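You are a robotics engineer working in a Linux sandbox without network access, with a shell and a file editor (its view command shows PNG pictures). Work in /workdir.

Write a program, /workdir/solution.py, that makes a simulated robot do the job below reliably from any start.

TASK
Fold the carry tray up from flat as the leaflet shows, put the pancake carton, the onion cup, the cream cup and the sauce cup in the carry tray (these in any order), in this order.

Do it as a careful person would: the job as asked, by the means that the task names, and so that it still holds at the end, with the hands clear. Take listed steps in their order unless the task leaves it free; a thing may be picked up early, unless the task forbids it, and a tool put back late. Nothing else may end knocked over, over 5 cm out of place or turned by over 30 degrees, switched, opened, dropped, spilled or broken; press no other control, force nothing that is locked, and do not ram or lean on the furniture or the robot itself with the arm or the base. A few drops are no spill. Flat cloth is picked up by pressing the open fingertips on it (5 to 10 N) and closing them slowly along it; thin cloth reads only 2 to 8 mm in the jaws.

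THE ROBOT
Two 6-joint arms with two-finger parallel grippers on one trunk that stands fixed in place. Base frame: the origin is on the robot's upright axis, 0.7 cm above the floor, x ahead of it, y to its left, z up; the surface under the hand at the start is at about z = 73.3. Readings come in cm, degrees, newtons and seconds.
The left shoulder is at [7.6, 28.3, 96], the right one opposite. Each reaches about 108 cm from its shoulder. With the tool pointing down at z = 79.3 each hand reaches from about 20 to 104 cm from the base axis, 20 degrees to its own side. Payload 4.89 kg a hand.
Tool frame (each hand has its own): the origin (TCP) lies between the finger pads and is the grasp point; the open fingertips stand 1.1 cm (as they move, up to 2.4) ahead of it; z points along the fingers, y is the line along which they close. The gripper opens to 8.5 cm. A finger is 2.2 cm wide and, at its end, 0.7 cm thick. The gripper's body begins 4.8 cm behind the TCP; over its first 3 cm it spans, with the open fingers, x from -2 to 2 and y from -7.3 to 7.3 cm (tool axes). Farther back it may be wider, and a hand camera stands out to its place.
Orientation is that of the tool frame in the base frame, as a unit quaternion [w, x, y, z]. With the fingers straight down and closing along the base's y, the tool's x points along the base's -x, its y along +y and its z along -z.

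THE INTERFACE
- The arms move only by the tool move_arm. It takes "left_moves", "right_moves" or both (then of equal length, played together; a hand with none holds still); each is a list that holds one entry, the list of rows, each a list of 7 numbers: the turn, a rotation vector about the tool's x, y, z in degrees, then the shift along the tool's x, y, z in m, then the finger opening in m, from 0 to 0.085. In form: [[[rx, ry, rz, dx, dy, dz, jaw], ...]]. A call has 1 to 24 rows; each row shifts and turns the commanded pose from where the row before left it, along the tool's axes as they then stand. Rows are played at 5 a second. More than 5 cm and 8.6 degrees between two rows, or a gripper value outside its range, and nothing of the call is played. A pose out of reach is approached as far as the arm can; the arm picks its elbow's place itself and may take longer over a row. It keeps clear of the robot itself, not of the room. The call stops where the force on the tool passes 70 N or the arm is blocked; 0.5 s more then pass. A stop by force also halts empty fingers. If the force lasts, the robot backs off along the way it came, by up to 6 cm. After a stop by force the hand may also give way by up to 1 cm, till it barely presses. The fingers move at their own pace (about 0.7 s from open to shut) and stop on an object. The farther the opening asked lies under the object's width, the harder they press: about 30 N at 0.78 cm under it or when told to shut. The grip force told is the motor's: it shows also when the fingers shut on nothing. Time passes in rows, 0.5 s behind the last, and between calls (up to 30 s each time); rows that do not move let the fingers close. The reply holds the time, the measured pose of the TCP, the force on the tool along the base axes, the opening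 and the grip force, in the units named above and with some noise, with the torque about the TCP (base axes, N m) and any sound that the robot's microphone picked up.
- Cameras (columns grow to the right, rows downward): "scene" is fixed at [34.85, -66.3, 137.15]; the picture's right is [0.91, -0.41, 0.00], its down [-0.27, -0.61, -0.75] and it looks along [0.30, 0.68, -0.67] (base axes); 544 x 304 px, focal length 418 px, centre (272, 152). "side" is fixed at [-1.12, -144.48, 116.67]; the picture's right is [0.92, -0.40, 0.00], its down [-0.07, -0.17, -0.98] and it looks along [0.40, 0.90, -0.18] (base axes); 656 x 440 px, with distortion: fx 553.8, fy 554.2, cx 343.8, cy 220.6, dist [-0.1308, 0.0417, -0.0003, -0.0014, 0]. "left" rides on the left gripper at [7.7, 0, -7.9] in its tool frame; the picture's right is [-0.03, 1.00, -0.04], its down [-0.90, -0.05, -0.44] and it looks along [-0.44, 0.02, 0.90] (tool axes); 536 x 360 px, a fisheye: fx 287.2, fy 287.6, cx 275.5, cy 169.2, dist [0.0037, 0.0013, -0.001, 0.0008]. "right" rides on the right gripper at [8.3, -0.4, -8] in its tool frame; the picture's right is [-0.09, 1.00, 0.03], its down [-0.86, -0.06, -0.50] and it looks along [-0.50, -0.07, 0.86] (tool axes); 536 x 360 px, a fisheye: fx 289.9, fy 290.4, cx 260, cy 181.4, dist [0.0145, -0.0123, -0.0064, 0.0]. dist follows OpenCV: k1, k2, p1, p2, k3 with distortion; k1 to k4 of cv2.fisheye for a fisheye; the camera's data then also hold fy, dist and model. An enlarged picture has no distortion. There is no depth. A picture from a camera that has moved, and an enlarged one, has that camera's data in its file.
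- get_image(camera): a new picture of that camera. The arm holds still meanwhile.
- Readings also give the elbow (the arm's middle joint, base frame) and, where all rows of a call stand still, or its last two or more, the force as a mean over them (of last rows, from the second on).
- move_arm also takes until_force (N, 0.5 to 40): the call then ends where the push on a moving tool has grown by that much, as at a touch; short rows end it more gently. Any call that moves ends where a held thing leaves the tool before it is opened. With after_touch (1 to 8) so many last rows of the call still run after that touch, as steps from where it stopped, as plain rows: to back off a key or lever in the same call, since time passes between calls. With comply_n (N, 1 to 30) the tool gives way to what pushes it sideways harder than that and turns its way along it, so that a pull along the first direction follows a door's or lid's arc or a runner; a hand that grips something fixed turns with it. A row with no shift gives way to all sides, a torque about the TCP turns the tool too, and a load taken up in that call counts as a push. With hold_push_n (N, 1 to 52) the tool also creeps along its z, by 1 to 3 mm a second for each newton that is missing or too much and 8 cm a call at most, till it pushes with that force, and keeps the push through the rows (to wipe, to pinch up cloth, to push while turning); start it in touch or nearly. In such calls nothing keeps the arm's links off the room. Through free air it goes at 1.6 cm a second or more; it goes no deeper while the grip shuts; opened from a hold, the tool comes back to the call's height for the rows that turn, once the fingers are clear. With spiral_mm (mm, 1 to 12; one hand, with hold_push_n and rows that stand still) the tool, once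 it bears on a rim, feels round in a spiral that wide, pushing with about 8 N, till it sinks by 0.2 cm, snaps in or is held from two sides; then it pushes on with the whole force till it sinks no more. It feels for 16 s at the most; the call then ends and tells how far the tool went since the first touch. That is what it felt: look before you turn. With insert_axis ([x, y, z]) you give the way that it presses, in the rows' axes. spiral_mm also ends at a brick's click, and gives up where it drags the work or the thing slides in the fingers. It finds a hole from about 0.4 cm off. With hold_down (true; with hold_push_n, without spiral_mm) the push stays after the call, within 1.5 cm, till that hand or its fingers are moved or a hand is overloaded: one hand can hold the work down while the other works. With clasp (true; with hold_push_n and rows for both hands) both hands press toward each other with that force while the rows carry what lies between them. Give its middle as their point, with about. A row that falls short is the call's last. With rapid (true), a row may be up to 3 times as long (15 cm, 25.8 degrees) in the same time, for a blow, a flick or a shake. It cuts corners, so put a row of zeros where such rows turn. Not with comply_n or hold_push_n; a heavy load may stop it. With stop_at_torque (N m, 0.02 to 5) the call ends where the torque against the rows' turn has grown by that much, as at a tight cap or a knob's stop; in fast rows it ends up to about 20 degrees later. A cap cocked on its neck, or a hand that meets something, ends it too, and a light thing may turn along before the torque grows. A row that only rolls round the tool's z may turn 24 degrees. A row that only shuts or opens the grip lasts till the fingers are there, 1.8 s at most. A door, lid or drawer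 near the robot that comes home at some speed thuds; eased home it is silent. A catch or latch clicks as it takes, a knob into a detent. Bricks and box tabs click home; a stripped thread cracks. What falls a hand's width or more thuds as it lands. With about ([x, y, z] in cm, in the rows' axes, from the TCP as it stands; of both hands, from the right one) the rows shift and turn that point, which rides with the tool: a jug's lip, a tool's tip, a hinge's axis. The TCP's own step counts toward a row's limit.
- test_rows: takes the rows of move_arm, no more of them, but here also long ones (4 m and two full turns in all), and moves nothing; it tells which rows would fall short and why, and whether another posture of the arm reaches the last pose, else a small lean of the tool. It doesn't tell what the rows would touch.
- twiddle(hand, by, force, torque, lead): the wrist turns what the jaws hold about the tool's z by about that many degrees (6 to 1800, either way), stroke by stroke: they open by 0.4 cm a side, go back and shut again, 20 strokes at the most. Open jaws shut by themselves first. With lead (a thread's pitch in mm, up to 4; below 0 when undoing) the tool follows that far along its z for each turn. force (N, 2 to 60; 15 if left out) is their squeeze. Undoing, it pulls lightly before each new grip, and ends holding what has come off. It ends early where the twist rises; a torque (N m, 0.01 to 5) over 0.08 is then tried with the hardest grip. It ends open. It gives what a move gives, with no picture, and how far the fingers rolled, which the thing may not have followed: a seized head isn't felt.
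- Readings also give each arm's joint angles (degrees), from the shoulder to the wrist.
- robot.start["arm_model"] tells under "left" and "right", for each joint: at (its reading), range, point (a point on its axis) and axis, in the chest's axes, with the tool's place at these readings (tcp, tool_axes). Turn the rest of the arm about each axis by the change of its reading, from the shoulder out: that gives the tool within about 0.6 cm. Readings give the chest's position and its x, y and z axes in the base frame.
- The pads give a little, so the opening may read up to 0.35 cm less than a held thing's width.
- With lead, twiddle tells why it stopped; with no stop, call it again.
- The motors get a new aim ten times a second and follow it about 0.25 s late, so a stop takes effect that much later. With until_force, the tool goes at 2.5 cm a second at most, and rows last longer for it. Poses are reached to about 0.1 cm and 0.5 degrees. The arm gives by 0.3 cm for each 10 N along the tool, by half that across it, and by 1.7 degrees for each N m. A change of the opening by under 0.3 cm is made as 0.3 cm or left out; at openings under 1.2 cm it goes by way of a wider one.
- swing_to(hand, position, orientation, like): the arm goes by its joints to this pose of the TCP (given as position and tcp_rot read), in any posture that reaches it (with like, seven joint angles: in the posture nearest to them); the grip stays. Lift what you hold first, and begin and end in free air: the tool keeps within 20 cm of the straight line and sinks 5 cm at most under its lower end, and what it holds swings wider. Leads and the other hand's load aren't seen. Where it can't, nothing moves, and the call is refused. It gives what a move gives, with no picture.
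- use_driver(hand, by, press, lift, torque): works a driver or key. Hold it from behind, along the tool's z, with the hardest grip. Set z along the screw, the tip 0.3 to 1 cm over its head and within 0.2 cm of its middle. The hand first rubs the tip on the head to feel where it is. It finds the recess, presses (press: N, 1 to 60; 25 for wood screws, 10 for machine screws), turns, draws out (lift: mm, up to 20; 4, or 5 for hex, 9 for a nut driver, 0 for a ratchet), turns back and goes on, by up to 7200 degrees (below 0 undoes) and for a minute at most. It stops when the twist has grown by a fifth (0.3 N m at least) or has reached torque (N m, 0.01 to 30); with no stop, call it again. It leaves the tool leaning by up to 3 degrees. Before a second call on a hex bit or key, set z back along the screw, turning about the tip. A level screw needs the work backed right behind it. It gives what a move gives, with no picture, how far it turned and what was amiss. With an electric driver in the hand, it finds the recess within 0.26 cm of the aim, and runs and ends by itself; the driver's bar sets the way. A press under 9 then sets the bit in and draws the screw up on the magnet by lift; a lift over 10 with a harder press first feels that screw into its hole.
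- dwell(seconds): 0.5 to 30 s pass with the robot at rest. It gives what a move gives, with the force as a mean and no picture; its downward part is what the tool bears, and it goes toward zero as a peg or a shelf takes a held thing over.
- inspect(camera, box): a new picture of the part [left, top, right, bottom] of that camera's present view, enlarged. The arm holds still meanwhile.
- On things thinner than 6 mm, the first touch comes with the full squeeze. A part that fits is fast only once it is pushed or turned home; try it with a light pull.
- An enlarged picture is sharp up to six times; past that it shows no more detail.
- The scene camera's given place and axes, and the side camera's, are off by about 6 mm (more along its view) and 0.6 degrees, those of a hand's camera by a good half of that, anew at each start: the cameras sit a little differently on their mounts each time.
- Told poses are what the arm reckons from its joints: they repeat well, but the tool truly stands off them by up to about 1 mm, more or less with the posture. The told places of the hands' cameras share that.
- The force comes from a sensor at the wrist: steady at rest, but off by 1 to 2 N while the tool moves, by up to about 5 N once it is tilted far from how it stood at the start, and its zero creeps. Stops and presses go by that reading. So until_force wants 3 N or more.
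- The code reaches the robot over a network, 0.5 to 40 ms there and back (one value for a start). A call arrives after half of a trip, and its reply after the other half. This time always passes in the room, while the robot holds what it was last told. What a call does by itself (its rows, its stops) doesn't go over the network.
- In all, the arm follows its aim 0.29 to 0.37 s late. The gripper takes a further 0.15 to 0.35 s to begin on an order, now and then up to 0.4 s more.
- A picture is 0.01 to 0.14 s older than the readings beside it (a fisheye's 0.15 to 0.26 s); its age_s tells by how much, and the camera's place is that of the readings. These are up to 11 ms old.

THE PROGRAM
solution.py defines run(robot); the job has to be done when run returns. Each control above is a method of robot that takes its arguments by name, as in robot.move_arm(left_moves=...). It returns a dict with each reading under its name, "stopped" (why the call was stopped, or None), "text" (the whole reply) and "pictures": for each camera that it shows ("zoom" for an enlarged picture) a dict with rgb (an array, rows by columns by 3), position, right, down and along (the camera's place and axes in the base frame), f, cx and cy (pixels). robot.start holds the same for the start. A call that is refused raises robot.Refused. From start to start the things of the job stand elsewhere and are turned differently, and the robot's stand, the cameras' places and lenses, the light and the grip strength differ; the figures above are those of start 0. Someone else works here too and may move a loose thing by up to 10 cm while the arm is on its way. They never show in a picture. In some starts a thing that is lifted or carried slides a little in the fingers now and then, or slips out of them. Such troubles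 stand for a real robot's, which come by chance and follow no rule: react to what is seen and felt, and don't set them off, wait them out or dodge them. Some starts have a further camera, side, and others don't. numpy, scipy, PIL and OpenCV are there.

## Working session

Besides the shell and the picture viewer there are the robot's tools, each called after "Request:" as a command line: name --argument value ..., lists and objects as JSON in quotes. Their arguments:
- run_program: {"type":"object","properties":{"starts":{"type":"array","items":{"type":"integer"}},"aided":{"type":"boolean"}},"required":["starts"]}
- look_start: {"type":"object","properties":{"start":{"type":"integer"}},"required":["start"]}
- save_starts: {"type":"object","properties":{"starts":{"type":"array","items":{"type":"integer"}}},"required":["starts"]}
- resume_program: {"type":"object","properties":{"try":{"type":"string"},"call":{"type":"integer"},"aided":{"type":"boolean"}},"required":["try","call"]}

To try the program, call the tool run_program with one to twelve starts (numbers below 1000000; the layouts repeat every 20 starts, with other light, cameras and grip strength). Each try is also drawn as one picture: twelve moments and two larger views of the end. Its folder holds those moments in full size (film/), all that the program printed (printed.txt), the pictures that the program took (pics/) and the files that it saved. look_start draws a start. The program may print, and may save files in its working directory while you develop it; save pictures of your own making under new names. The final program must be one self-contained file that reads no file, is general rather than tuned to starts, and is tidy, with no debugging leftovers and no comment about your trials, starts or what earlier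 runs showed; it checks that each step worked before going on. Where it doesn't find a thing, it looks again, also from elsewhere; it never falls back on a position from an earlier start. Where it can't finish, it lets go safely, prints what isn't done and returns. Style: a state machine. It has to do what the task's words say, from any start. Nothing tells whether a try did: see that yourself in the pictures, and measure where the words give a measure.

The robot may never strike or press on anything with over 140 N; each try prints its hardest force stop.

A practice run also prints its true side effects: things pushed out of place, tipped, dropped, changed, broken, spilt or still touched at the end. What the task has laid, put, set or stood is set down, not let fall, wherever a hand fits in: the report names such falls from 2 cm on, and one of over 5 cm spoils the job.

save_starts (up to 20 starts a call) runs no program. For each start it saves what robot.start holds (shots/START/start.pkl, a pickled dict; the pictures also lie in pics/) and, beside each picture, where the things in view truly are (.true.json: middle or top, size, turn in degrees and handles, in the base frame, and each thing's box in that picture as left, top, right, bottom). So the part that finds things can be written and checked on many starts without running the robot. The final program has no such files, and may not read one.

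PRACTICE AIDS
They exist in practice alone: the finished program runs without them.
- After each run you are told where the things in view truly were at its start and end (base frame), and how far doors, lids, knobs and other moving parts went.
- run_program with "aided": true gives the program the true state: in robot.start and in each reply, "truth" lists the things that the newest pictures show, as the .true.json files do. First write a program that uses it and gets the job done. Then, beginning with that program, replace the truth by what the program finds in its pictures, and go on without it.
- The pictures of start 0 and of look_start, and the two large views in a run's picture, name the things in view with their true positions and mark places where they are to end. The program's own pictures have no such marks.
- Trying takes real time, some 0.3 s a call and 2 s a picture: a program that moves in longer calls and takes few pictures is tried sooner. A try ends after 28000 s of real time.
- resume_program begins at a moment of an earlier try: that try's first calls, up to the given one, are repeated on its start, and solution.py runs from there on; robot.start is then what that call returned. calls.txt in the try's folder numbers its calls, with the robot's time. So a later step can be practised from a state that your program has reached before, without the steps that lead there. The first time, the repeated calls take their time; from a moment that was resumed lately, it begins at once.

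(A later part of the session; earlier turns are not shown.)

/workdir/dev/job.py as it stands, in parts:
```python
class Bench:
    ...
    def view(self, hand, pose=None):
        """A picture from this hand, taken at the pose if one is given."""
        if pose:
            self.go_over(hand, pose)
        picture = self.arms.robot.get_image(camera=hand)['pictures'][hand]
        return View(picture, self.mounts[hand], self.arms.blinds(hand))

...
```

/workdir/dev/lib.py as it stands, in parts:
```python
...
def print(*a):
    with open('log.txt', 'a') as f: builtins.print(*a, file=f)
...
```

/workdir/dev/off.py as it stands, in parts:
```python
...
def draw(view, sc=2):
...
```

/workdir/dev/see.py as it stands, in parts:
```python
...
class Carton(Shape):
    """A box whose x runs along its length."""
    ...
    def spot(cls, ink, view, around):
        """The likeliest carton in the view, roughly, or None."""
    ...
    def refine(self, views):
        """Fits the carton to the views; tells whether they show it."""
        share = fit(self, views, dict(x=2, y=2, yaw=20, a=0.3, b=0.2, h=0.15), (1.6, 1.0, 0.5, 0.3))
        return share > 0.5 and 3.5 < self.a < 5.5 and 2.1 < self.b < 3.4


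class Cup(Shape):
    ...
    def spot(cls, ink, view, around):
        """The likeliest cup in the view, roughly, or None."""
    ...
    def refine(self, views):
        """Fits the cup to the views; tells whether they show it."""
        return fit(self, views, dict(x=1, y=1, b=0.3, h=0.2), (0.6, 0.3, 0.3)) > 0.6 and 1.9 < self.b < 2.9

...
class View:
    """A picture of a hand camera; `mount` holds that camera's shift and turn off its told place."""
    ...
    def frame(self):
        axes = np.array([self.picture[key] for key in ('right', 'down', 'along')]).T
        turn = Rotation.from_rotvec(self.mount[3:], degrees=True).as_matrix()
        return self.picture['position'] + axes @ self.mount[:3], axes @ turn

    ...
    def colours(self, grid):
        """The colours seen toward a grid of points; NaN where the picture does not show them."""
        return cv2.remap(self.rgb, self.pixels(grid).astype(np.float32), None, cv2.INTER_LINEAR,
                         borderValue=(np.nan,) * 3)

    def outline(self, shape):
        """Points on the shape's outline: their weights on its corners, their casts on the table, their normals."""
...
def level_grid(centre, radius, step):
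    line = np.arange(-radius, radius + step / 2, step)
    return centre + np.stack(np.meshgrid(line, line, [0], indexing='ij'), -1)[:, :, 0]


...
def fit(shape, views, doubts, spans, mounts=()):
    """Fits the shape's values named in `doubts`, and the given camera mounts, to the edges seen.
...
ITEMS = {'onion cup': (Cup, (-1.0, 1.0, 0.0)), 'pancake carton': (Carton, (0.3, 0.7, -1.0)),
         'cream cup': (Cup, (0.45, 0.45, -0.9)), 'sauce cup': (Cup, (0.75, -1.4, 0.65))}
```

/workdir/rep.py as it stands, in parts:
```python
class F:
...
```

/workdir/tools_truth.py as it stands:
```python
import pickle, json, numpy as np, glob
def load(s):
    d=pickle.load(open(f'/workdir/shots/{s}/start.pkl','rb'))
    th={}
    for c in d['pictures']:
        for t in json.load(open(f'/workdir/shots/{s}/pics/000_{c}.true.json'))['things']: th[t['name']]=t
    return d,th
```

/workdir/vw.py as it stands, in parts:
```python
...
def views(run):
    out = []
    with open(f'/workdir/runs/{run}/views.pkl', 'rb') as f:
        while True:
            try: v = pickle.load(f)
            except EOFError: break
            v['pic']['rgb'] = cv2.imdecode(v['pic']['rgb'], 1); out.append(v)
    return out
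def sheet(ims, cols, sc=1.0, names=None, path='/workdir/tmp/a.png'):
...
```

```bash
cd /workdir && cat build.py dev/dbg.py dev/hooks.py dev/off.py vw.py sm.sh lg.sh rep.py; ls runs | tail -15
```

```text
"""build.py final | dev [run call] [+extra.py]"""
import sys, pickle
args = [a for a in sys.argv[1:] if not a.startswith('+')]; extra = [a[1:] for a in sys.argv[1:] if a.startswith('+')]
rd = lambda n: open(f'/workdir/dev/{n}.py').read()
s = rd('core') + rd('see') + rd('job')
if args[0] == 'final':
    s = ''.join(l for l in s.splitlines(True) if not l.rstrip().endswith('#DEV'))
else:
    res = ''
    if len(args) > 1:
        f = open(f'/workdir/runs/{args[1]}/snaps.pkl', 'rb')
        while True:
            S = pickle.load(f)
            if S['n'] == int(args[2]): res = pickle.dumps(S).hex(); print(S['state']); break
    s += rd('dbg') + f'RESUME = {res!r}\n' + rd('hooks') + ''.join(open(e).read() for e in extra)
compile(s, 'solution.py', 'exec'); open('/workdir/solution.py', 'w').write(s); print(len(s.splitlines()), 'lines')


import pickle, builtins, copy
from scipy.optimize import least_squares
np.set_printoptions(precision=2, suppress=True, linewidth=200)
def log(*a):
    with open('log.txt', 'a') as f: builtins.print(*a, file=f)
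TH = {}
SH = {'front wall':'F','back wall':'B','left front ear':'lfe','left back ear':'lbe','right front ear':'rfe','right back ear':'rbe','left outer wall':'LO','left wall top':'LT','left inner wall':'LI','right outer wall':'RO','right wall top':'RT','right inner wall':'RI'}
def note(r):
    t = r.get('truth') or []
    for x in t: TH[x['name']] = dict(x)
    return {x['name']: x for x in t}
def true_tray(r, T=None):
    t = note(r); c = np.array(TH['carry tray']['centre'])
    if T is None:
        L, W, _ = TH['carry tray']['size']
        h = np.mean([np.linalg.norm((np.array(x['pivot']) - c)[:2]) - L / 2 - 0.62 * ('inner' in n) for n, x in TH.items() if 'inner' in n or 'wall top' in n])
        T = Tray([c[0], c[1], TH['carry tray']['foot_top_z'][0]]).update(dict(a=W / 2, b=L / 2, h=h))
    T.centre[:2] = c[:2]; T.yaw = (TH['carry tray']['yaw']) % 180 - 90
    return T
LAST = {}
def sh(J, tag, h):
    A, T = J.arms, J.tray; p, R = A.pose(h); t = note(A.reply)
    now = {v: round(t['carry tray ' + k]['now']) for k, v in SH.items() if 'carry tray ' + k in t}
    if 'carry tray' in t: now['T'] = (*t['carry tray']['centre'][:2], t['carry tray']['yaw'])
    ch = ' '.join('%s=%s' % (k, v) for k, v in now.items() if (LAST.get(k, 0) != v if k == 'T' else abs(LAST.get(k, 0) - v) > 1))
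    LAST.update({k: v for k, v in now.items() if k == 'T' or abs(LAST.get(k, 0) - v) > 1})
    log('%.0f' % A.reply['time'], h[0], tag, T.local(p + R[:, 2] * TIP), 'F', np.round(A.force(h) @ T.axes, 1), *(['w', A.width(h), A.squeeze(h)] if A.width(h) > 0.2 else []), ch, *[l for l in A.reply['text'].splitlines() if l.startswith('heard')], (A.reply.get('stopped') or '')[:70])
def record(J, tag, h):
    r = J.arms.robot.get_image(camera=h); note(r); pic = dict(r['pictures'][h]); pic['rgb'] = cv2.imencode('.png', pic['rgb'])[1]
    with open('views.pkl', 'ab') as f: pickle.dump(dict(tag=tag, hand=h, pic=pic, poses={k: J.arms.pose(k) for k in SIDE}, jaws={k: J.arms.width(k) for k in SIDE}, truth=dict(TH)), f)
import sys, traceback
KEY={('wall',1):'back wall',('wall',-1):'front wall'}
for _e,_n in ((1,'left'),(-1,'right')):
    KEY.update({('outer',_e):_n+' outer wall',('rim',_e):_n+' wall top',('inner',_e):_n+' inner wall',('ear',1,_e):_n+' back ear',('ear',-1,_e):_n+' front ear'})
class Spy:
    def __init__(self, robot): self._r = robot; self.start = robot.start; self.Refused = robot.Refused; self.n = 0; self.hand = 'left'
    def __getattr__(self, k):
        f = getattr(self._r, k)
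        def call(**a):
            self.n += 1
            for h in SIDE:
                if h + '_moves' in a: self.hand = h
            r = f(**a); note(r); self.last = r; return r
        return call
G = {}
def who():
    n = [f.name for f in traceback.extract_stack()]
    n = [x for x in n if x not in ('who', 'take_', '_play', 'move', 'travel', 'feel', 'dwell', 'view_', 'view', 'track_', 'spot_', 'note', '<dictcomp>')]
    return n[-2] + '>' + n[-1] if n[-1] in ('go_over', 'look', 'overview', 'park', 'bear_down') else n[-1]
def take_(self, reply, f=Arms._take):
    f(self, reply); w = who()
    if 'go_over' not in w or reply['stopped'] or self.carrier: sh(G['job'].bench, '#%d %s' % (self.robot.n, w), self.robot.hand)
Arms._take = take_
def view_(self, hand, pose=None, f=Bench.view):
    v = f(self, hand, pose); pic = dict(v.picture); pic['rgb'] = cv2.imencode('.png', pic['rgb'])[1]; G['v'] = G.get('v', -1) + 1
    with open('views.pkl', 'ab') as o: pickle.dump(dict(tag=who(), hand=hand, pic=pic, poses={k: self.arms.pose(k) for k in SIDE}, jaws={k: self.arms.width(k) for k in SIDE}, truth=dict(TH), blinds=self.arms.blinds(hand), mount=self.mounts[hand].copy(), tray=self.tray.values, unsure=self.unsure), o)
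    return v
Bench.view = view_
def compare(T):
    s = ' '.join('%s=%.0f' % (SH[KEY[k]], t) + ('/%.0f' % TH['carry tray ' + KEY[k]]['now'] if 'carry tray ' + KEY[k] in TH else '') for k, t in T.folds.items() if abs(t - G.get(k, 0)) > 4)
    G.update({k: t for k, t in T.folds.items() if abs(t - G.get(k, 0)) > 4})
    if 'carry tray' not in TH: return '%s %.1f %s' % (T.centre, T.yaw, s)
    t = TH['carry tray']
    return 'err %s %.1f %s' % (-T.local([*t['centre'][:2], t['foot_top_z'][0]]), (T.yaw - t['yaw']) % 180 - 90, s)
def track_(self, view, loose, f=Bench.track):
    try: f(self, view, loose)
    finally: log('  SEE v%d' % G['v'], who(), 'q%.2f' % fit.share, compare(self.tray))
Bench.track = track_
def spot_(self, name, view, f=Bench.spot):
    it = f(self, name, view)
    if it: log('  ITEM v%d' % G['v'], who(), name[:5], 'q%.2f' % fit.share, self.tray.local(it.centre)[:2], *(['err', (it.centre - TH[name]['centre'])[:2], 'dw %.2f dh %.2f' % (2 * it.b - TH[name]['size'][1], it.h - TH[name]['size'][2]), 'tilt', TH[name]['tilt']] if name in TH else ['w %.2f' % (2 * it.b)]))
    return it
Bench.spot = spot_
def snapshot(J):
    b = J.bench
    return dict(tray=b.tray.values, mounts=b.mounts, aim=b.arms.aim, jaw=b.arms.jaw, carrier=b.arms.carrier, holder=J.folder and J.folder.holder, reply={k: v for k, v in b.arms.reply.items() if k != 'pictures'},
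                items=J.loader and {n: i.values for n, i in J.loader.items.items()}, origin=J.loader and J.loader.origin, todo={k: v for k, v in J.__dict__.items() if isinstance(v, list)}, n=b.arms.robot.n)
def wrap(name):
    f = getattr(Job, name)
    def state(self):
        log('== STATE', name, 'call', self.bench.arms.robot.n)
        with open('snaps.pkl', 'ab') as o: pickle.dump(dict(snapshot(self), state=name), o)
        try: return f(self)
        except Exception as p: log('!! FAILED', name, p); raise
        finally:
            if name == 'find_blank':
                T = self.bench.tray; log('  BLANK q%.2f' % fit.share, T.centre, '%.1f' % T.yaw, np.array([T.a, T.b, T.h]), compare(T), *self.bench.mounts.values())
                if 'carry tray' in TH: X = true_tray({}); log('  dims err', np.array([T.a - X.a, T.b - X.b, T.h - X.h]))
    setattr(Job, name, state)
for _s in State:
    if hasattr(Job, _s.name.lower()): wrap(_s.name.lower())
def run(robot):
    note(robot.start); spy = Spy(robot)
    if RESUME:
        S = pickle.loads(bytes.fromhex(RESUME)); spy.start = S['reply']; spy.n = S['n']
    G['job'] = J = Job(spy)
    if RESUME:
        b = J.bench; b.tray.update(S['tray']); b.mounts = S['mounts']; b.arms.aim, b.arms.jaw, b.arms.carrier = S['aim'], S['jaw'], S['carrier']
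        J.folder, J.loader = Folder(b), Loader(b); J.folder.holder = S['holder']; J.loader.origin = S['origin']; J.__dict__.update(S['todo'])
        J.loader.items = {n: ITEMS[n][0](ITEMS[n][1], [0, 0, 0], 0, 0, 0, 0).update(v) for n, v in S['items'].items()}
        J.find_blank = lambda: State[S['state'].upper()]
    if 'experiment' in globals(): return experiment(J)
    J.run(); log('END clicks', J.bench.arms.clicks, 'undone:', J.undone())
import sys, time, copy; sys.path.insert(0,'/workdir')
from vw import *
from tools_truth import load
for f in ('core','see','dbg'): exec(compile(open(f'/workdir/dev/{f}.py').read(), f, 'exec'))
import itertools
def blinds(hand, poses, jaws):
    out=[]
    for each,(p,R) in poses.items():
        w=jaws[each]/2
        boxes=[((-1.6,1.6),(s*(w-0.5),s*(w+2.2)),(-3,reach(2*w)+0.4)) for s in (1,-1)]+[((-2.4,2.4),(s*max(w-2,0),s*(w+4)),(-6,-1.8)) for s in (1,-1)]
        if each!=hand: boxes+=[((-5,5),(-7,7),(-14,-4.5)),((0,11),(-3,3),(-12,-6))]
        out+=[p+np.array(list(itertools.product(*b)))@R.T for b in boxes]
    return out
def mk(v,mounts): return View(v['pic'],mounts[v['hand']],blinds(v['hand'],v['poses'],v['jaws']))
KEY={('wall',1):'back wall',('wall',-1):'front wall'}
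for e,n in ((1,'left'),(-1,'right')):
    KEY.update({('outer',e):n+' outer wall',('rim',e):n+' wall top',('inner',e):n+' inner wall',('ear',1,e):n+' back ear',('ear',-1,e):n+' front ear'})
def truth_tray(th, T0=None):
    TH.clear(); T=true_tray({'truth':list(th.values())}, copy.deepcopy(T0))
    for k,n in KEY.items():
        if 'carry tray '+n in th: T.folds[k]=th['carry tray '+n]['now']
    if T0 is None:
        # refine the rounded pose from all points on the axes
        P=[(np.array(p),'x' if n.endswith(('front wall','back wall')) else 'y') for n,t in th.items() if 'wall' in n for p in [t['centre'],t['pivot']]+t.get('handles',[])]
        def res(x):
            T.centre[:2]=x[:2]; T.yaw=x[2]
            return [T.local(p)[1 if ax=='x' else 0] for p,ax in P]+list(x[:2]-th['carry tray']['centre'][:2])
        res(least_squares(res,[*T.centre[:2],T.yaw]).x)
    return T
def draw(view, sc=2):
    im=view.picture['rgb'].astype(float); im=np.clip(im*220/np.percentile(im,98),0,255); im[np.isnan(view.rgb[...,0])]+=(0,0,35)
    im=cv2.resize(im.clip(0,255).astype(np.uint8),None,fx=sc,fy=sc,interpolation=cv2.INTER_CUBIC)
    if hasattr(view,'debug'):
        p,s,f=view.debug
        for a,b,ok in zip((view.pixels(p)+.5)*sc-.5,(view.pixels(s)+.5)*sc-.5,f):
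            cv2.circle(im,tuple(int(round(c)) for c in a),1,(0,255,255) if ok else (255,0,0),-1)
            if ok: cv2.line(im,tuple(int(round(c)) for c in a),tuple(int(round(c)) for c in a+(b-a)*5),(255,0,255),1)
    return im
import pickle, cv2, numpy as np
def views(run):
    out = []
    with open(f'/workdir/runs/{run}/views.pkl', 'rb') as f:
        while True:
            try: v = pickle.load(f)
            except EOFError: break
            v['pic']['rgb'] = cv2.imdecode(v['pic']['rgb'], 1); out.append(v)
    return out
def sheet(ims, cols, sc=1.0, names=None, path='/workdir/tmp/a.png'):
    H = max(i.shape[0] for i in ims); W = max(i.shape[1] for i in ims)
    out = np.zeros((H * ((len(ims) + cols - 1) // cols), W * cols, 3), np.uint8)
    for k, i in enumerate(ims):
        i = np.ascontiguousarray(i if i.ndim == 3 else np.dstack([i] * 3)).astype(np.uint8)
        if names: cv2.putText(i, str(names[k]), (3, 16), 0, 0.6, (255, 255, 0), 1)
        out[k // cols * H:k // cols * H + i.shape[0], k % cols * W:k % cols * W + i.shape[1]] = i
    cv2.imwrite(path, cv2.resize(out[..., ::-1], None, fx=sc, fy=sc, interpolation=cv2.INTER_AREA if sc < 1 else cv2.INTER_NEAREST))
#!/bin/bash
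# one-screen summary of runs
for d in "$@"; do echo "-- $d $(grep -c ' pry ' $d/log.txt) pry; minq $(grep -o 'SEE.* q[0-9.]*' $d/log.txt | grep -o 'q[0-9.]*$' | sort | head -n 1); grips $(grep -E ' (stow|set_aside>go_over) \[' $d/log.txt | grep -o ' w [0-9.]* [0-9.]*' | cut -d' ' -f4 | tr '\n' ' ') $(grep END $d/log.txt)"; grep -E "FAILED|thud" $d/log.txt | cut -c1-170; grep -E "Error|Not done" $d/printed.txt; done
#!/bin/bash
d=${1:-$(ls -d /workdir/runs/* | tail -1)}; echo $d
cat $d/log.txt | sed -E 's/ (L[OTI]|R[OTI]|[lr][fb]e|F|B)=-?0\b//g; s/ [lr][fb]e=-1[0-9]//g; s/\[ +/[/g; s/  +/ /g'
tail -n 8 $d/printed.txt
class F:
    def __init__(s, n): s.p = f'/workdir/dev/{n}.py'; s.s = open(s.p).read()
    def __call__(s, a, b):
        assert s.s.count(a) == 1, (s.s.count(a), a); s.s = s.s.replace(a, b); open(s.p, 'w').write(s.s)
027_start11
027_start12
027_start5
028_start11
029_start11
029_start5
030_start1
030_start10
030_start12
030_start18
030_start19
030_start3
030_start7
030_start8
031_start3
```

```bash
cd /workdir && ./lg.sh runs/030_start7 | head -60 | cut -c1-170; cat runs/030_start7/calls.txt | sed -n 25,50p | cut -c1-250
```

```text
runs/030_start7
== STATE find_blank call 0
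22 l #7 measure_blank [-0.06 -0.03 0.54] F [0.5 0.1 1.5] T=(68.6, 7.6, -53.0) stopped in row 13 (left hand): the force on the tool changed by as muc
24 l #8 measure_blank [-0.06 -0.03 0.53] F [-0.4 1.3 4.9] 
 BLANK q0.97 [68.63 7.65 73.89] 37.0 [8.05 9.47 5. ] err [0.05 0.02 -0.11] 0.0 [-0.21 0.04 -0.29 -0.06 -0. 0.15] [-0.04 0.19 0.33 -0.37 0.43 -0.29]
 dims err [0. -0.03 0.02]
== STATE long_wall call 22
59 l #24 hold [-0.01 3.88 0.48] F [0.1 -0.2 1.9] T=(68.7, 7.6, -53.0) stopped in row 20 (left hand): the force on the tool changed by as muc
62 l #25 hold>bear_down [-0.01 3.88 0.33] F [-5.5 6.9 39.2] 
64 l #26 brace>bear_down [-0. 3.89 0.33] F [-2.3 2.1 47.5] 
 SEE v8 hold>look q0.96 err [0.03 0.03 -0.11] -0.0 
72 l #29 brace>bear_down [-0.06 3.94 0.33] F [-9.2 0.7 48.2] 
!! FAILED long_wall the right hand does not reach its place
78 r #33 back_off [11.47 -1.35 12.19] F [-0.5 0.5 0. ] 
80 l #34 let_go [0.03 4.19 1.59] F [0.6 -0.7 -0.3] T=(68.6, 7.8, -53.0) 
84 l #35 back_off [0.04 4.1 13.01] F [0.8 -0.3 -0.1] 
 SEE v9 back_off>overview q0.99 err [0.01 -0.01 -0.11] -0.0 
== STATE long_wall call 38
 SEE v10 hold>look q0.94 err [0.04 0.04 -0.11] -0.1 
103 l #42 hold [0. 3.79 0.48] F [0.5 -0.4 2.4] stopped in row 20 (left hand): the force on the tool changed by as muc
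106 l #43 hold>bear_down [-0.01 3.8 0.32] F [-5.4 6.9 39.2] 
108 l #44 brace>bear_down [-0. 3.79 0.32] F [-1.6 -0.2 47.4] 
 SEE v11 hold>look q0.96 err [0.04 0.02 -0.11] -0.1 
113 l #47 brace>bear_down [0. 3.82 0.32] F [-9. 0.6 48. ] 
!! FAILED long_wall the right hand does not reach its place
119 r #51 back_off [11.51 -1.42 11.42] F [-0.8 -0.7 -0.2] 
122 l #52 let_go [0.14 3.96 1.59] F [0.7 -0.7 -0.1] T=(68.6, 8.0, -53.0) 
125 l #53 back_off [0.15 3.99 12.98] F [0.7 -0.4 -0. ] 
 SEE v12 back_off>overview q0.99 err [0.03 -0.03 -0.11] 0.0 
== STATE long_wall call 56
 SEE v13 hold>look q0.95 err [0.04 -0.03 -0.11] -0.0 
144 l #60 hold [0.01 3.81 0.5 ] F [1.2 -0.6 1.5] stopped in row 19 (left hand): the force on the tool changed by as muc
146 l #61 hold>bear_down [0.01 3.84 0.35] F [-5.1 7. 38.9] 
149 l #62 brace>bear_down [0.03 3.84 0.35] F [-1.2 0.2 47.2] 
 SEE v14 hold>look q0.96 err [0.08 -0.07 -0.11] -0.0 
154 l #65 brace>bear_down [-0.02 3.88 0.35] F [-8.8 0.7 48. ] T=(68.7, 8.0, -53.0) 
!! FAILED long_wall the right hand does not reach its place
160 r #69 back_off [11.31 -1.58 11.96] F [-0.5 -0.3 -0.3] 
162 l #70 let_go [0.13 4.04 1.58] F [1.1 -0.4 0.3] T=(68.6, 8.1, -53.0) 
166 l #71 back_off [0.1 4.03 13. ] F [0.9 -0.3 0.1] 
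 SEE v15 back_off>overview q0.99 err [0.01 0.02 -0.11] 0.1 
== STATE long_wall call 74
 SEE v16 hold>look q0.96 err [0.04 0.01 -0.11] 0.0 
184 l #78 hold [0.04 3.87 0.49] F [1.2 -0.5 1.5] stopped in row 20 (left hand): the force on the tool changed by as muc
187 l #79 hold>bear_down [0.05 3.87 0.33] F [-5.1 6.6 39. ] 
190 l #80 brace>bear_down [0.06 3.87 0.33] F [-2.2 2.5 47.4] 
 SEE v17 hold>look q0.96 err [0.07 -0.01 -0.11] 0.0 
195 l #83 brace>bear_down [0.03 3.89 0.33] F [-9.1 0.3 48.2] 
!! FAILED long_wall the right hand does not reach its place
201 r #87 back_off [11.23 -1.62 12.02] F [-0.4 -0.6 0.7] T=(68.7, 8.1, -53.0) 
203 l #88 let_go [0.16 4.12 1.62] F [0.7 -0.3 -0.4] T=(68.6, 8.3, -53.0) 
206 l #89 back_off [0.11 4.12 13.01] F [0.9 -0.2 -0. ] 
 SEE v18 back_off>overview q0.99 err [0. 0.01 -0.11] -0.0 
== STATE long_wall call 92
 SEE v19 hold>look q0.95 err [0. 0.03 -0.11] -0.1 
225 l #96 hold [-0. 3.85 0.49] F [1.1 -0.7 1. ] stopped in row 19 (left hand): the force on the tool changed by as muc
228 l #97 hold>bear_down [-0.01 3.83 0.33] F [-5.2 6.6 38.9] 
230 l #98 brace>bear_down [-0. 3.83 0.33] F [-3.1 2.9 47.6] 
 SEE v20 hold>look q0.96 err [-0. -0.01 -0.11] -0.0 
235 l #101 brace>bear_down [0. 3.86 0.33] F [-9.7 0.7 47.9] 
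25 62.3 s move_arm
26 64.5 s move_arm
27 69.3 s move_arm
28 69.3 s get_image
29 71.9 s move_arm
30 74.6 s move_arm
31 75.7 s move_arm
32 76.6 s move_arm
33 78.0 s move_arm
34 80.3 s move_arm
35 83.8 s move_arm
36 86.8 s move_arm
37 90.2 s move_arm
38 90.2 s get_image
39 94.4 s move_arm
40 94.4 s get_image
41 98.1 s move_arm
42 102.6 s move_arm
43 105.5 s move_arm
44 107.8 s move_arm
45 110.3 s move_arm
46 110.3 s get_image
47 112.9 s move_arm
48 115.7 s move_arm
49 116.8 s move_arm
50 117.9 s move_arm
```

```bash
cd /workdir && for s in 10 19; do ./lg.sh runs/030_start$s | grep -E "panca|FAILED" | tail -n 14 | cut -c1-150; done
```

```text
!! FAILED fetch the pancake carton is no longer where it was
 ITEM v54 seek panca q0.92 [-8.99 30.92] err [-0.02 0.18] dw -0.29 dh 0.18 tilt 0
 ITEM v55 take panca q0.71 [-8.97 30.83] err [-0. 0.09] dw -0.01 dh 0.20 tilt 0
!! FAILED fetch the pancake carton is no longer where it was
 ITEM v58 seek panca q0.95 [-9.02 30.92] err [-0.05 0.19] dw -0.29 dh 0.18 tilt 0
 ITEM v59 take panca q0.72 [-8.97 30.86] err [0. 0.12] dw -0.01 dh 0.20 tilt 0
!! FAILED fetch the pancake carton is no longer where it was
END clicks 4 undone: putting the pancake carton in the tray, putting the cream cup in the tray, putting the sauce cup in the tray
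FETCH: the pancake carton is no longer where it was
FETCH: the pancake carton is no longer where it was
FETCH: the pancake carton is no longer where it was
FETCH: the pancake carton is no longer where it was
FETCH: the pancake carton is no longer where it was
Not done: putting the pancake carton in the tray, putting the cream cup in the tray, putting the sauce cup in the tray
!! FAILED fetch the pancake carton is no longer where it was
 ITEM v48 seek panca q0.87 [-3.7 39.34] err [-0.05 0.12] dw -0.23 dh 0.28 tilt 0
 ITEM v49 take panca q0.69 [-3.5 39.37] err [0.15 0.16] dw -0.02 dh 0.29 tilt 0
!! FAILED fetch the pancake carton is no longer where it was
 ITEM v52 seek panca q0.94 [-3.69 39.36] err [-0.04 0.12] dw -0.21 dh 0.28 tilt 0
 ITEM v53 take panca q0.70 [-3.52 39.36] err [0.13 0.12] dw -0.01 dh 0.29 tilt 0
!! FAILED fetch the pancake carton is no longer where it was
END clicks 4 undone: putting the pancake carton in the tray, putting the cream cup in the tray, putting the sauce cup in the tray
FETCH: the pancake carton is no longer where it was
FETCH: the pancake carton is no longer where it was
FETCH: the pancake carton is no longer where it was
FETCH: the pancake carton is no longer where it was
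FETCH: the pancake carton is no longer where it was
Not done: putting the pancake carton in the tray, putting the cream cup in the tray, putting the sauce cup in the tray
```

```bash
cd /workdir && cat > tmp/t8.py <<'E'
exec(open('/workdir/dev/off.py').read())
ims=[]
for run,ks in (('030_start10',(58,59,60)),('030_start19',(52,53,54))):
    V=views(run)
    for k in ks:
        v=V[k]; view=View(v['pic'],v['mount'],v['blinds'])
        eye,axes=view.frame(); z=v['tray']['z']
        ahead=eye+axes[:,2]*(z-eye[2])/axes[2,2]
        it=Carton.spot(ITEMS['pancake carton'][1],view,ahead)
        print(run,k,it and it.values, v['truth']['pancake carton'])
        if it: print(it.refine([view]),fit.share,it.values)
        ims.append(draw(view,1))
sheet(ims,3)
E
python3 tmp/t8.py | sed 's/np.float64//g' | cut -c1-420
```

```text
030_start10 58 {'x': (48.174224853515625), 'y': (36.86780548095703), 'z': (73.69000479860841), 'yaw': 82.87498474121094, 'a': 4.4, 'b': 2.7, 'h': 4.0} {'name': 'pancake carton', 'centre': [48.3, 36.7, 75.7], 'size': [8.8, 5.4, 3.8], 'yaw': -96.0, 'tilt': 0, 'foot_top_z': [73.8, 77.5]}
True 0.9516129032258065 {'x': (48.24756438974295), 'y': (36.8850169406515), 'z': (73.69000479860841), 'yaw': (84.09325336181276), 'a': (4.421546789380488), 'b': (2.5558105551408903), 'h': (3.982481609821849)}
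030_start10 59 {'x': (48.45917892456055), 'y': (38.21892547607422), 'z': (73.69000479860841), 'yaw': 84.80557250976562, 'a': 4.4, 'b': 2.7, 'h': 4.0} {'name': 'pancake carton', 'centre': [48.3, 36.7, 75.7], 'size': [8.8, 5.4, 3.8], 'yaw': -96.0, 'tilt': 0, 'foot_top_z': [73.8, 77.5]}
True 0.7246376811594203 {'x': (48.301518006033746), 'y': (36.82415270957147), 'z': (73.69000479860841), 'yaw': (84.1790929190645), 'a': (4.3694728934598395), 'b': (2.696390538194655), 'h': (4.004116051677468)}
030_start10 60 None {'name': 'pancake carton', 'centre': [48.3, 36.7, 75.7], 'size': [8.8, 5.4, 3.8], 'yaw': -96.0, 'tilt': 0, 'foot_top_z': [73.8, 77.5]}
030_start19 52 {'x': (44.23711395263672), 'y': (30.900310516357422), 'z': (73.92000479987522), 'yaw': 71.56504821777344, 'a': 4.4, 'b': 2.7, 'h': 4.0} {'name': 'pancake carton', 'centre': [44.3, 30.7, 75.8], 'size': [8.7, 5.3, 3.7], 'yaw': -107.0, 'tilt': 0, 'foot_top_z': [74.0, 77.7]}
True 0.9365079365079365 {'x': (44.26342714687788), 'y': (30.81621522341589), 'z': (73.92000479987522), 'yaw': (72.41509400472883), 'a': (4.346271104421209), 'b': (2.547294230737157), 'h': (3.9840269732958236)}
030_start19 53 {'x': (44.38285446166992), 'y': (30.82461929321289), 'z': (73.92000479987522), 'yaw': 72.89727020263672, 'a': 4.4, 'b': 2.7, 'h': 4.0} {'name': 'pancake carton', 'centre': [44.3, 30.7, 75.8], 'size': [8.7, 5.3, 3.7], 'yaw': -107.0, 'tilt': 0, 'foot_top_z': [74.0, 77.7]}
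True 0.703125 {'x': (44.43143079828606), 'y': (30.818470692526343), 'z': (73.92000479987522), 'yaw': (72.80870673728577), 'a': (4.304548204855874), 'b': (2.6449856317963767), 'h': (3.992947774086005)}
030_start19 54 None {'name': 'pancake carton', 'centre': [44.3, 30.7, 75.8], 'size': [8.7, 5.3, 3.7], 'yaw': -107.0, 'tilt': 0, 'foot_top_z': [74.0, 77.7]}
```

View /workdir/tmp/a.png

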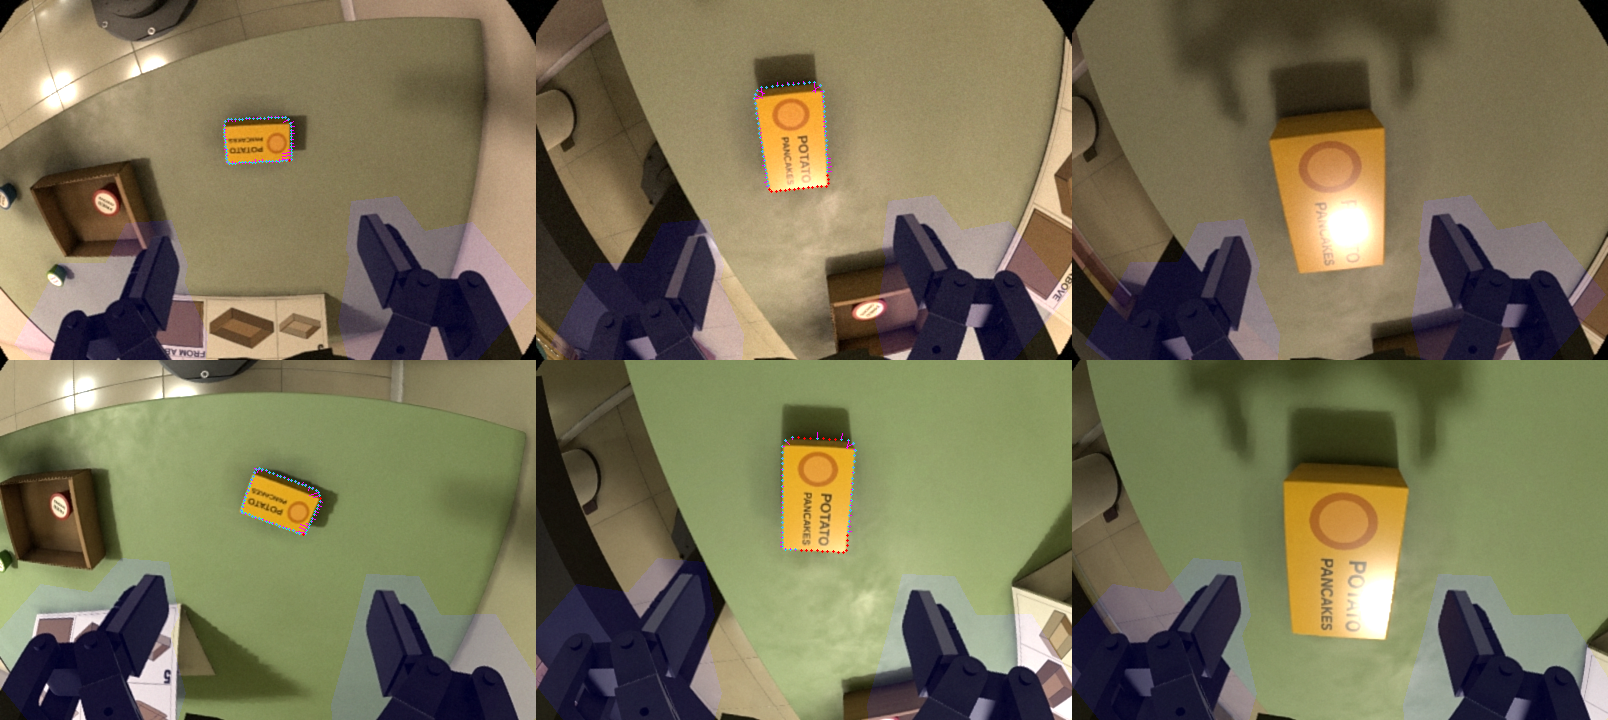

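```bash
cd /workdir && for s in 8 3 10; do echo "--- $s"; ./lg.sh runs/030_start$s | grep -B7 -E "FAILED.*(70|force)" | cut -c1-330 | head -n 20; done; grep -h -i "hardest\|force stop" runs/030_start*/printed.txt | head
```

```text
--- 8
 ITEM v21 survey cream q0.79 [17.97 -36.05] err [0.16 -0.17] dw 0.04 dh -0.20 tilt 0
 ITEM v21 survey sauce q0.83 [26.54 -29.94] err [0.22 -0.1 ] dw 0.11 dh -0.20 tilt 0
398 l #138 hold [-0.03 5.97 0.53] F [0.1 -1.3 1.6] stopped in row 20 (left hand): the force on the tool changed by as muc
401 l #139 hold>bear_down [-0. 5.98 0.44] F [-11.4 -2.7 40.3] 
403 l #140 brace>bear_down [-0. 5.99 0.44] F [-5.3 0.1 47.3] 
 SEE v22 hold>look q1.00 err [0.06 0.1 -0.05] -0.1 
414 r #144 pry [0.05 -22.43 0.05] F [0.8 0.4 0.6] T=(49.8, -3.0, -119.0) stopped in row 10 (right hand): the force on the tool passed its limit
!! FAILED crease stopped in row 10 (right hand): the force on the tool passed its limit at 86 N (the readings are from after the stop); the commanded pose is now the measured one
--- 3
61 l #24 hold [-0.07 3.95 0.45] F [1.3 -2.8 2.2] T=(59.9, -17.8, 103.0) stopped in row 21 (left hand): the force on the tool changed by as muc
64 l #25 hold>bear_down [-0.08 3.92 0.31] F [-6.2 5.5 38.2] 
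66 l #26 brace>bear_down [-0.08 3.92 0.32] F [-3.4 1.4 47.5] 
 SEE v8 hold>look q0.96 err [0.07 0.07 -0.07] -0.5 
73 l #29 brace>bear_down [-0.05 3.95 0.32] F [-9.3 3.2 48.4] 
81 r #31 pry [13.51 0.99 0.05] F [8. 0.6 2.8] 
82 r #32 pry [13.39 0.94 0.14] F [-0.1 -0.2 0.5] T=(59.7, -17.7, 102.0) stopped in row 4 (left hand): the force on the tool passed its limit a
!! FAILED long_wall stopped in row 4 (left hand): the force on the tool passed its limit at 70 N (the readings are from after the stop); the commanded pose is now the measured one
--- 10
77 r #31 pry [13.76 0.97 0.04] F [9.3 0.7 2.4] 
80 r #32 pry [11.19 0.94 3.32] F [0.7 -0.2 0.3] B=3 
81 r #33 pry [14.52 0.92 3.99] F [-0.5 0.2 0. ] 
 SEE v9 long_wall>look q0.95 err [0.03 -0.01 -0.11] -0.3 
88 l #36 brace>bear_down [-0.04 3.8 0.31] F [-10.7 1. 48.4] 
95 r #38 pry [13.7 0.96 0.04] F [7. 0.8 3.1] 
96 r #39 pry [13.54 0.94 0.06] F [-2. 0.4 3.9] T=(56.4, 5.5, -93.0) stopped in row 3 (left hand): the force on the tool passed its limit a
!! FAILED long_wall stopped in row 3 (left hand): the force on the tool passed its limit at 70 N (the readings are from after the stop); the commanded pose is now the measured one
--
127 l #50 hold>bear_down [0.07 3.9 0.3 ] F [-8.9 1.1 39.9] 
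129 l #51 brace>bear_down [0.07 3.9 0.3 ] F [-3.1 0.4 47.1] 
 SEE v12 hold>look q0.95 err [0.02 0.05 -0.11] 0.1 
134 l #54 brace>bear_down [0.01 3.87 0.3 ] F [-10.3 0.9 48.6] 
142 r #56 pry [13.67 1.03 0.05] F [5.3 0.1 3.6] 
143 r #57 pry [13.66 1.03 0.06] F [9.9 0.9 4.1] 
145 r #58 pry [13.58 0.99 0.08] F [-0.3 0.7 1.1] T=(56.3, 5.6, -94.0) stopped in row 4 (left hand): the force on the tool passed its limit a
!! FAILED long_wall stopped in row 4 (left hand): the force on the tool passed its limit at 70 N (the readings are from after the stop); the commanded pose is now the measured one
```

```bash
cd /workdir && python3 - <<'E'
import json,glob
for s in range(20):
    for f in glob.glob(f'shots/{s}/pics/*scene*.true.json'):
        T=json.load(open(f)); T=T if isinstance(T,list) else T.get('things',T)
        t=[x for x in T if x['name']=='carry tray']
        print(s, t and (t[0]['centre'][:2], t[0]['yaw']%180-90), end='; ')
E
./lg.sh runs/031_start3 | cut -c1-400 | tail -n 20
```

```text
0 ([65.0, -1.9], 23.0); 1 ([51.2, 24.8], 8.0); 2 ([66.2, 5.0], 21.0); 3 ([59.8, -17.8], 13.0); 4 ([67.4, 5.1], 35.0); 5 ([59.7, -20.3], -36.0); 6 ([52.5, 0.0], -1.0); 7 ([68.6, 7.6], 37.0); 8 ([49.7, -3.2], -30.0); 9 ([54.8, -11.9], -15.0); 10 ([56.5, 5.5], -2.0); 11 ([66.3, -2.6], 47.0); 12 ([50.1, 13.6], 0.0); 13 ([63.7, -4.8], 10.0); 14 ([65.6, 3.4], 6.0); 15 ([59.0, -6.3], -17.0); 16 ([63.7, -4.4], 18.0); 17 ([56.4, 2.4], -18.0); 18 ([59.3, -17.9], -2.0); 19 ([48.6, -8.5], 1.0); runs/031_start3
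right joints allow a turn about the tool's z of: [170.0, -170.0]
chest position: [-0.04, 0.0, 96.01]
chest axes: [[1.0, -0.0002, 0.0003], [0.0002, 1.0, -0.0001], [-0.0003, 0.0001, 1.0]]
stops so far: 1, the hardest at 70 N
stopped in row 4 (left hand): the force on the tool passed its limit at 70 N (the readings are from after the stop); the commanded pose is now the measured one
[58.94, -12.94, 76.24] [-0.3, -3.0, 3.6] 0.0 0.1
[58.94, -12.94, 76.24] [-0.4, -2.7, 3.7] 0.0 0.0
[58.94, -12.94, 76.24] [-0.1, -3.1, 3.6] 0.0 0.1cat: runs/031_start3/log.txt: No such file or directory
```

```bash
cd /workdir && cp dev/job.py tmp/job_030.py && cp dev/see.py tmp/see_030.py && python3 - <<'E'
from rep import F
r=F('see')
r('''    def world(self, p):
        return self.centre +''','''    def tone(self, rgb):
        return np.log(rgb) @ self.ink

    def world(self, p):
        return self.centre +''')
r('''    def solids(self):
        return [self.world(list(product((-self.a''','''    def tone(self, rgb):
        """Where a lamp's glare whitens the top, its brightness counts in place of its colour."""
        return np.maximum(super().tone(rgb), 3 * np.log(rgb[..., 0]) - 0.3)

    def solids(self):
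        return [self.world(list(product((-self.a''')
r('''        self.rgb[hidden > 0] = np.nan
''','''        self.rgb[hidden > 0] = np.nan
        self.rgb /= np.nanmedian(self.rgb[::4, ::4], (0, 1))
''')
r('''np.log(self.colours(np.array([points - gap * normals, points + gap * normals]))) @ shape.ink''','''shape.tone(self.colours(np.array([points - gap * normals, points + gap * normals])))''')
r('''        tone = np.log(rgb) @ shape.ink
''','''        tone = shape.tone(rgb)
''')
r('''(np.log(view.colours(grid)) @ shape.ink).astype''','''shape.tone(view.colours(grid)).astype''')
r('''np.abs(sizes - 65).min() > 38''','''np.abs(sizes - 60).min() > 43''')
r('''np.argmin(np.abs(sizes - 65))''','''np.argmin(np.abs(sizes - 60))''')
E
cat > tmp/t9.py <<'E'
import sys,glob
exec(open('/workdir/dev/off.py').read())
if len(sys.argv)>1: exec(open(sys.argv[1]).read())
name='pancake carton'; out={}
for d in sorted(glob.glob('/workdir/runs/0[23][890]_*')):
    run=d.split('/')[-1]
    try: V=views(run)
    except Exception: continue
    for k,v in enumerate(V):
        if 'blinds' not in v or not any(t in v['tag'] for t in ('take','seek','survey','check')) or name not in v['truth']: continue
        view=View(v['pic'],v['mount'],v['blinds']); t=v['truth'][name]
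        eye,axes=view.frame(); z=v['tray']['z']
        ahead=eye+axes[:,2]*(z-eye[2])/axes[2,2]
        it=Carton.spot(ITEMS[name][1],view,ahead); ok=bool(it and it.refine([view]))
        vis=np.isfinite(view.colours(np.array([[t['centre']]]))).all() and np.linalg.norm((t['centre']-ahead)[:2])<20
        if ok:
            err=np.linalg.norm((it.centre-t['centre'])[:2]); out.setdefault(v['tag'],[]).append((err,fit.share,2*it.b-t['size'][1]))
            if err>0.5: print('BAD',run,k,v['tag'],round(err,2),round(fit.share,2),vis)
        elif vis: print('MISS',run,k,v['tag'],it and round(fit.share,2))
for tag,o in out.items(): o=np.array(o); print(tag,len(o),np.median(o,0),o.min(0),o.max(0))
E
python3 tmp/t9.py tmp/see_030.py > tmp/o1.txt 2>&1 & python3 tmp/t9.py > tmp/o2.txt 2>&1; wait; cat tmp/o1.txt; echo; cat tmp/o2.txt
```

```text
BAD 029_start11 45 check>overview 0.7 0.85 True
BAD 029_start11 46 seek 1.27 0.84 False
BAD 029_start11 47 take 3.9 0.87 False
BAD 029_start11 50 check>overview 0.7 0.83 True
MISS 030_start10 44 take None
MISS 030_start10 48 take None
MISS 030_start10 52 take None
MISS 030_start10 56 take None
MISS 030_start10 60 take None
BAD 030_start12 46 check>overview 0.61 0.82 True
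BAD 030_start12 47 seek 1.27 0.97 False
BAD 030_start12 51 check>overview 0.65 0.8 True
BAD 030_start18 40 seek 0.79 0.83 False
MISS 030_start19 33 take None
MISS 030_start19 38 take None
MISS 030_start19 42 take None
MISS 030_start19 46 take None
MISS 030_start19 50 take None
MISS 030_start19 54 take None
MISS 030_start3 30 take None
MISS 030_start3 31 take None
BAD 030_start3 46 seek 1.58 0.81 False
survey 11 [0.17 0.98 0.04] [ 0.06  0.91 -0.3 ] [0.28 1.   0.21]
seek 33 [ 0.19  0.93 -0.04] [ 0.08  0.56 -0.37] [1.58 1.   0.34]
take 34 [ 0.14  0.96 -0.01] [ 0.02  0.68 -0.21] [3.9 1.  0.3]
check>overview 22 [0.24 0.86 0.03] [ 0.09  0.62 -0.54] [0.7  0.99 0.28]

BAD 029_start11 33 take 1.84 0.53 False
BAD 029_start11 41 seek 2.89 0.61 False
BAD 029_start11 46 seek 1.27 0.84 False
BAD 029_start11 47 take 3.9 0.87 False
BAD 029_start5 28 take 2.41 0.69 False
MISS 030_start10 39 take 0.19
BAD 030_start10 41 check>overview 0.96 0.66 False
MISS 030_start10 44 take None
MISS 030_start10 48 take None
MISS 030_start10 52 take None
MISS 030_start10 56 take None
MISS 030_start10 60 take None
BAD 030_start12 47 seek 1.27 0.97 False
BAD 030_start18 40 seek 0.79 0.83 False
MISS 030_start3 30 take None
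MISS 030_start3 31 take None
BAD 030_start3 46 seek 1.58 0.81 False
survey 11 [0.17 0.97 0.08] [ 0.05  0.85 -0.19] [0.26 1.   0.22]
seek 34 [ 0.15  0.93 -0.03] [ 0.02  0.61 -0.37] [2.89 0.99 0.34]
take 41 [ 0.12  0.97 -0.01] [ 0.01  0.53 -0.22] [3.9 1.  0.3]
check>overview 22 [ 0.22  0.83 -0.1 ] [ 0.09  0.66 -0.45] [0.96 0.99 0.58]
```

```bash
cd /workdir && cat > tmp/t8.py <<'E'
exec(open('/workdir/dev/off.py').read())
ims=[];ms=[]
for run,ks in (('030_start10',(44,39)),('030_start3',(30,))):
    V=views(run)
    for k in ks:
        v=V[k]; view=View(v['pic'],v['mount'],v['blinds'])
        eye,axes=view.frame(); z=v['tray']['z']
        ahead=eye+axes[:,2]*(z-eye[2])/axes[2,2]
        ink=ITEMS['pancake carton'][1]
        it=Carton.spot(ink,view,ahead)
        if it: print(it.refine([view]),fit.share)
        ims.append(draw(view,1))
        rgb=view.colours(level_grid(ahead+3*UP,32,.25)); tone=np.log(rgb)@ink
        print(np.nanmedian(tone),np.nanmedian(rgb[...,0]))
        t=np.log(view.rgb)@ink-np.nanmedian(tone)
        ms.append(np.nan_to_num(np.dstack([(t>0.55)*255,t.clip(0,2.5)*100,(3*np.log(view.rgb[...,0])-.3).clip(0,2.5)*100])))
sheet(ims+ms,3,0.8)
E
python3 tmp/t8.py
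```

```text
-0.011358869448304179 1.0295885
False 0.19148936170212766
-0.01655919533222914 1.0093662
0.019805299118161215 0.90041757
```

View /workdir/tmp/a.png

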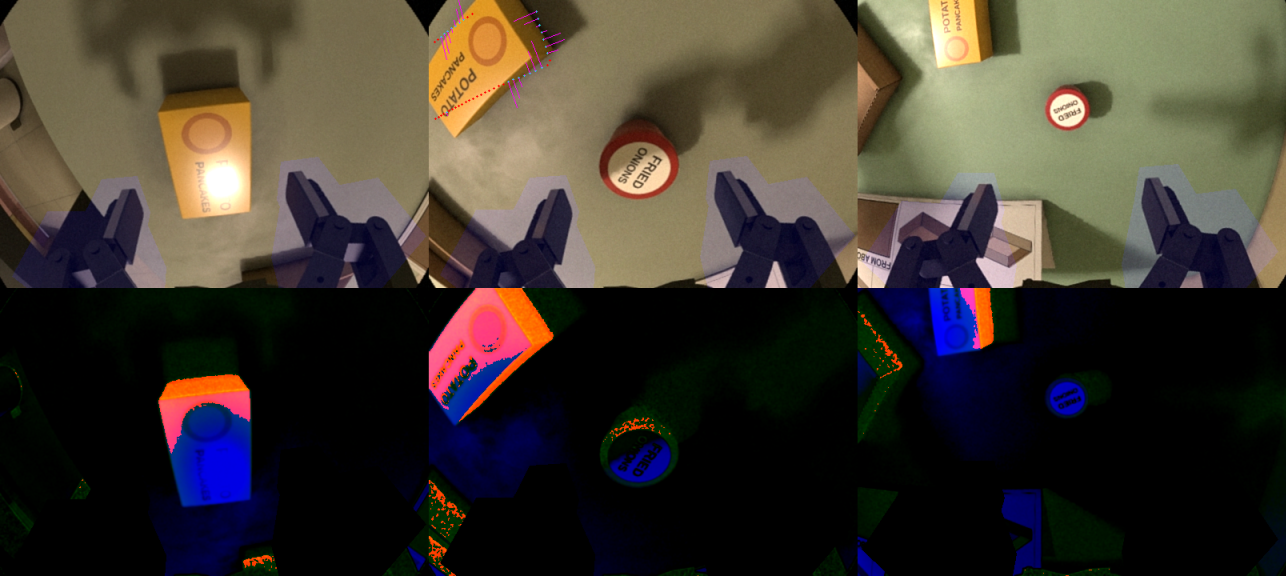

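```bash
cd /workdir && python3 - <<'E'
from rep import F
r=F('see')
r('''        tone = np.log(rgb) @ ink
        mask = (tone > np.nanmedian(tone) + 0.55) & (rgb[..., 0] > 0.6 * np.nanmedian(rgb[..., 0]))
''','''        rgb /= np.nanmedian(rgb, (0, 1))
        glossy = rgb[..., 0] > np.maximum(1.65, 1.12 * rgb[..., 1])
        mask = glossy | (np.log(rgb) @ ink > 0.55) & (rgb[..., 0] > 0.6)
''')
r('''        blobs, count = ndimage.label(mask)
        sizes = np.bincount(blobs.ravel())[1:] * step ** 2
        if not count or np.abs(sizes - 60).min() > 43:
            return None
        points = grid[blobs == 1 + np.argmin(np.abs(sizes - 60))]
        middle, (length, width), yaw = cv2.minAreaRect(points[:, :2].astype(np.float32))
''','''        labels, _ = ndimage.label(mask)
        blobs = [labels == k for k in np.flatnonzero(np.abs(np.bincount(labels.ravel()) * step ** 2 - 65) < 38)]
        blob = max(blobs, key=lambda each: np.nanmean(np.log(rgb[each]) @ ink), default=None)
        if blob is None:
            return None
        middle, (length, width), yaw = cv2.minAreaRect(grid[blob][:, :2].astype(np.float32))
''')
r('''    def support(self, shape, gap):''','''    def takes_in(self, shape):
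        """Tells whether nearly all of the shape's outline lies in the picture."""
        points = self.outline(shape)[1]
        return len(points) > 0 and np.isfinite(self.colours(points[None])).mean() > 0.88

    def support(self, shape, gap):''')
r=F('job')
r('''item and item.refine([view]) else None''','''item and item.refine([view]) and view.takes_in(item) else None''')
E
sed -i 's/it.refine(\[view\]))/it.refine([view]) and view.takes_in(it))/' tmp/t9.py; python3 tmp/t9.py; cat tmp/t7.py | head -40
```

```text
MISS 029_start11 32 take 0.98
BAD 029_start11 46 seek 1.27 0.84 False
MISS 030_start10 39 take 0.96
MISS 030_start12 34 take 0.96
MISS 030_start18 31 take 0.94
MISS 030_start19 32 take 1.0
MISS 030_start19 33 take 1.0
MISS 030_start3 30 take 0.72
MISS 030_start3 31 take 0.86
BAD 030_start3 32 take 35.6 0.61 False
BAD 030_start3 46 seek 1.58 0.81 False
MISS 030_start8 31 take 1.0
survey 10 [0.17 0.96 0.07] [ 0.05  0.85 -0.19] [0.26 1.   0.22]
seek 29 [ 0.15  0.93 -0.07] [ 0.02  0.68 -0.27] [1.58 0.99 0.34]
take 38 [ 0.11  0.97 -0.05] [ 0.04  0.61 -0.22] [35.6  1.   0.3]
check>overview 21 [ 0.21  0.83 -0.09] [ 0.09  0.68 -0.45] [0.4  0.99 0.58]
exec(open('/workdir/dev/off.py').read())
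class R: pass
models=set()
for s in range(20):
    d,th=load(s); G=truth_tray(th); r=R(); r.start=d; A=Arms(r); M={h:np.zeros(6) for h in SIDE}
    W=[View(d['pictures'][h],M[h],blinds(h,{k:A.pose(k) for k in SIDE},A.jaw)) for h in SIDE]; models|={(d['pictures'][h].get('model'),len(d['pictures'][h]['dist'])) for h in SIDE}
    t0=time.time(); T=Tray([60,0,74]); search(T,W,range(-88,90,4),36,1.2)
    q=fit(T,W,dict(x=2,y=2,z=1,yaw=5,a=.5,b=.7,h=.2),(2,1,0.6),list(M.values()))
    o='%d q%.2f %s %.1f %.0fs |'%(s,q,G.local(T.centre).round(1),T.yaw-G.yaw,time.time()-t0)
    for n,(K,ink) in ITEMS.items():
        for w,h in zip(W,SIDE):
            it=K.spot(ink,w,np.array([*A.pose(h)[0][:2],G.centre[2]])); ok=it and it.refine([w])
            vis=np.isfinite(w.colours(level_grid(np.array(th[n]['centre'])+[0,0,1.7],3.5,1))).all() and np.linalg.norm((th[n]['centre']-A.pose(h)[0])[:2])<28
            e=np.linalg.norm((it.centre-th[n]['centre'])[:2]) if it else 99
            if ok and e<1.5: o+=' %s %.1f/%.2f'%(n[0],e,2*it.b/th[n]['size'][1])
            elif ok: o+=' %s FALSE(%s)'%(n[0],h[0])
            elif vis: o+=' %s MISS(%s %.1f %.2f)'%(n[0],h[0],e,fit.share)
    print(re.sub(' +',' ',o))
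print(models)
```

```bash
cd /workdir && cat > tmp/t8.py <<'E'
exec(open('/workdir/dev/off.py').read())
ims=[];ms=[]
for run,ks in (('030_start3',(32,46)),('029_start11',(46,))):
    V=views(run)
    for k in ks:
        v=V[k]; view=View(v['pic'],v['mount'],v['blinds'])
        eye,axes=view.frame(); z=v['tray']['z']
        ahead=eye+axes[:,2]*(z-eye[2])/axes[2,2]
        ink=ITEMS['pancake carton'][1]
        it=Carton.spot(ink,view,ahead)
        if it: print(it.refine([view]),fit.share)
        ims.append(draw(view,1))
sheet(ims+ms,3,0.8)
E
python3 tmp/t8.py
```

```text
True 0.6111111111111112
True 0.8055555555555556
True 0.8405797101449275
```

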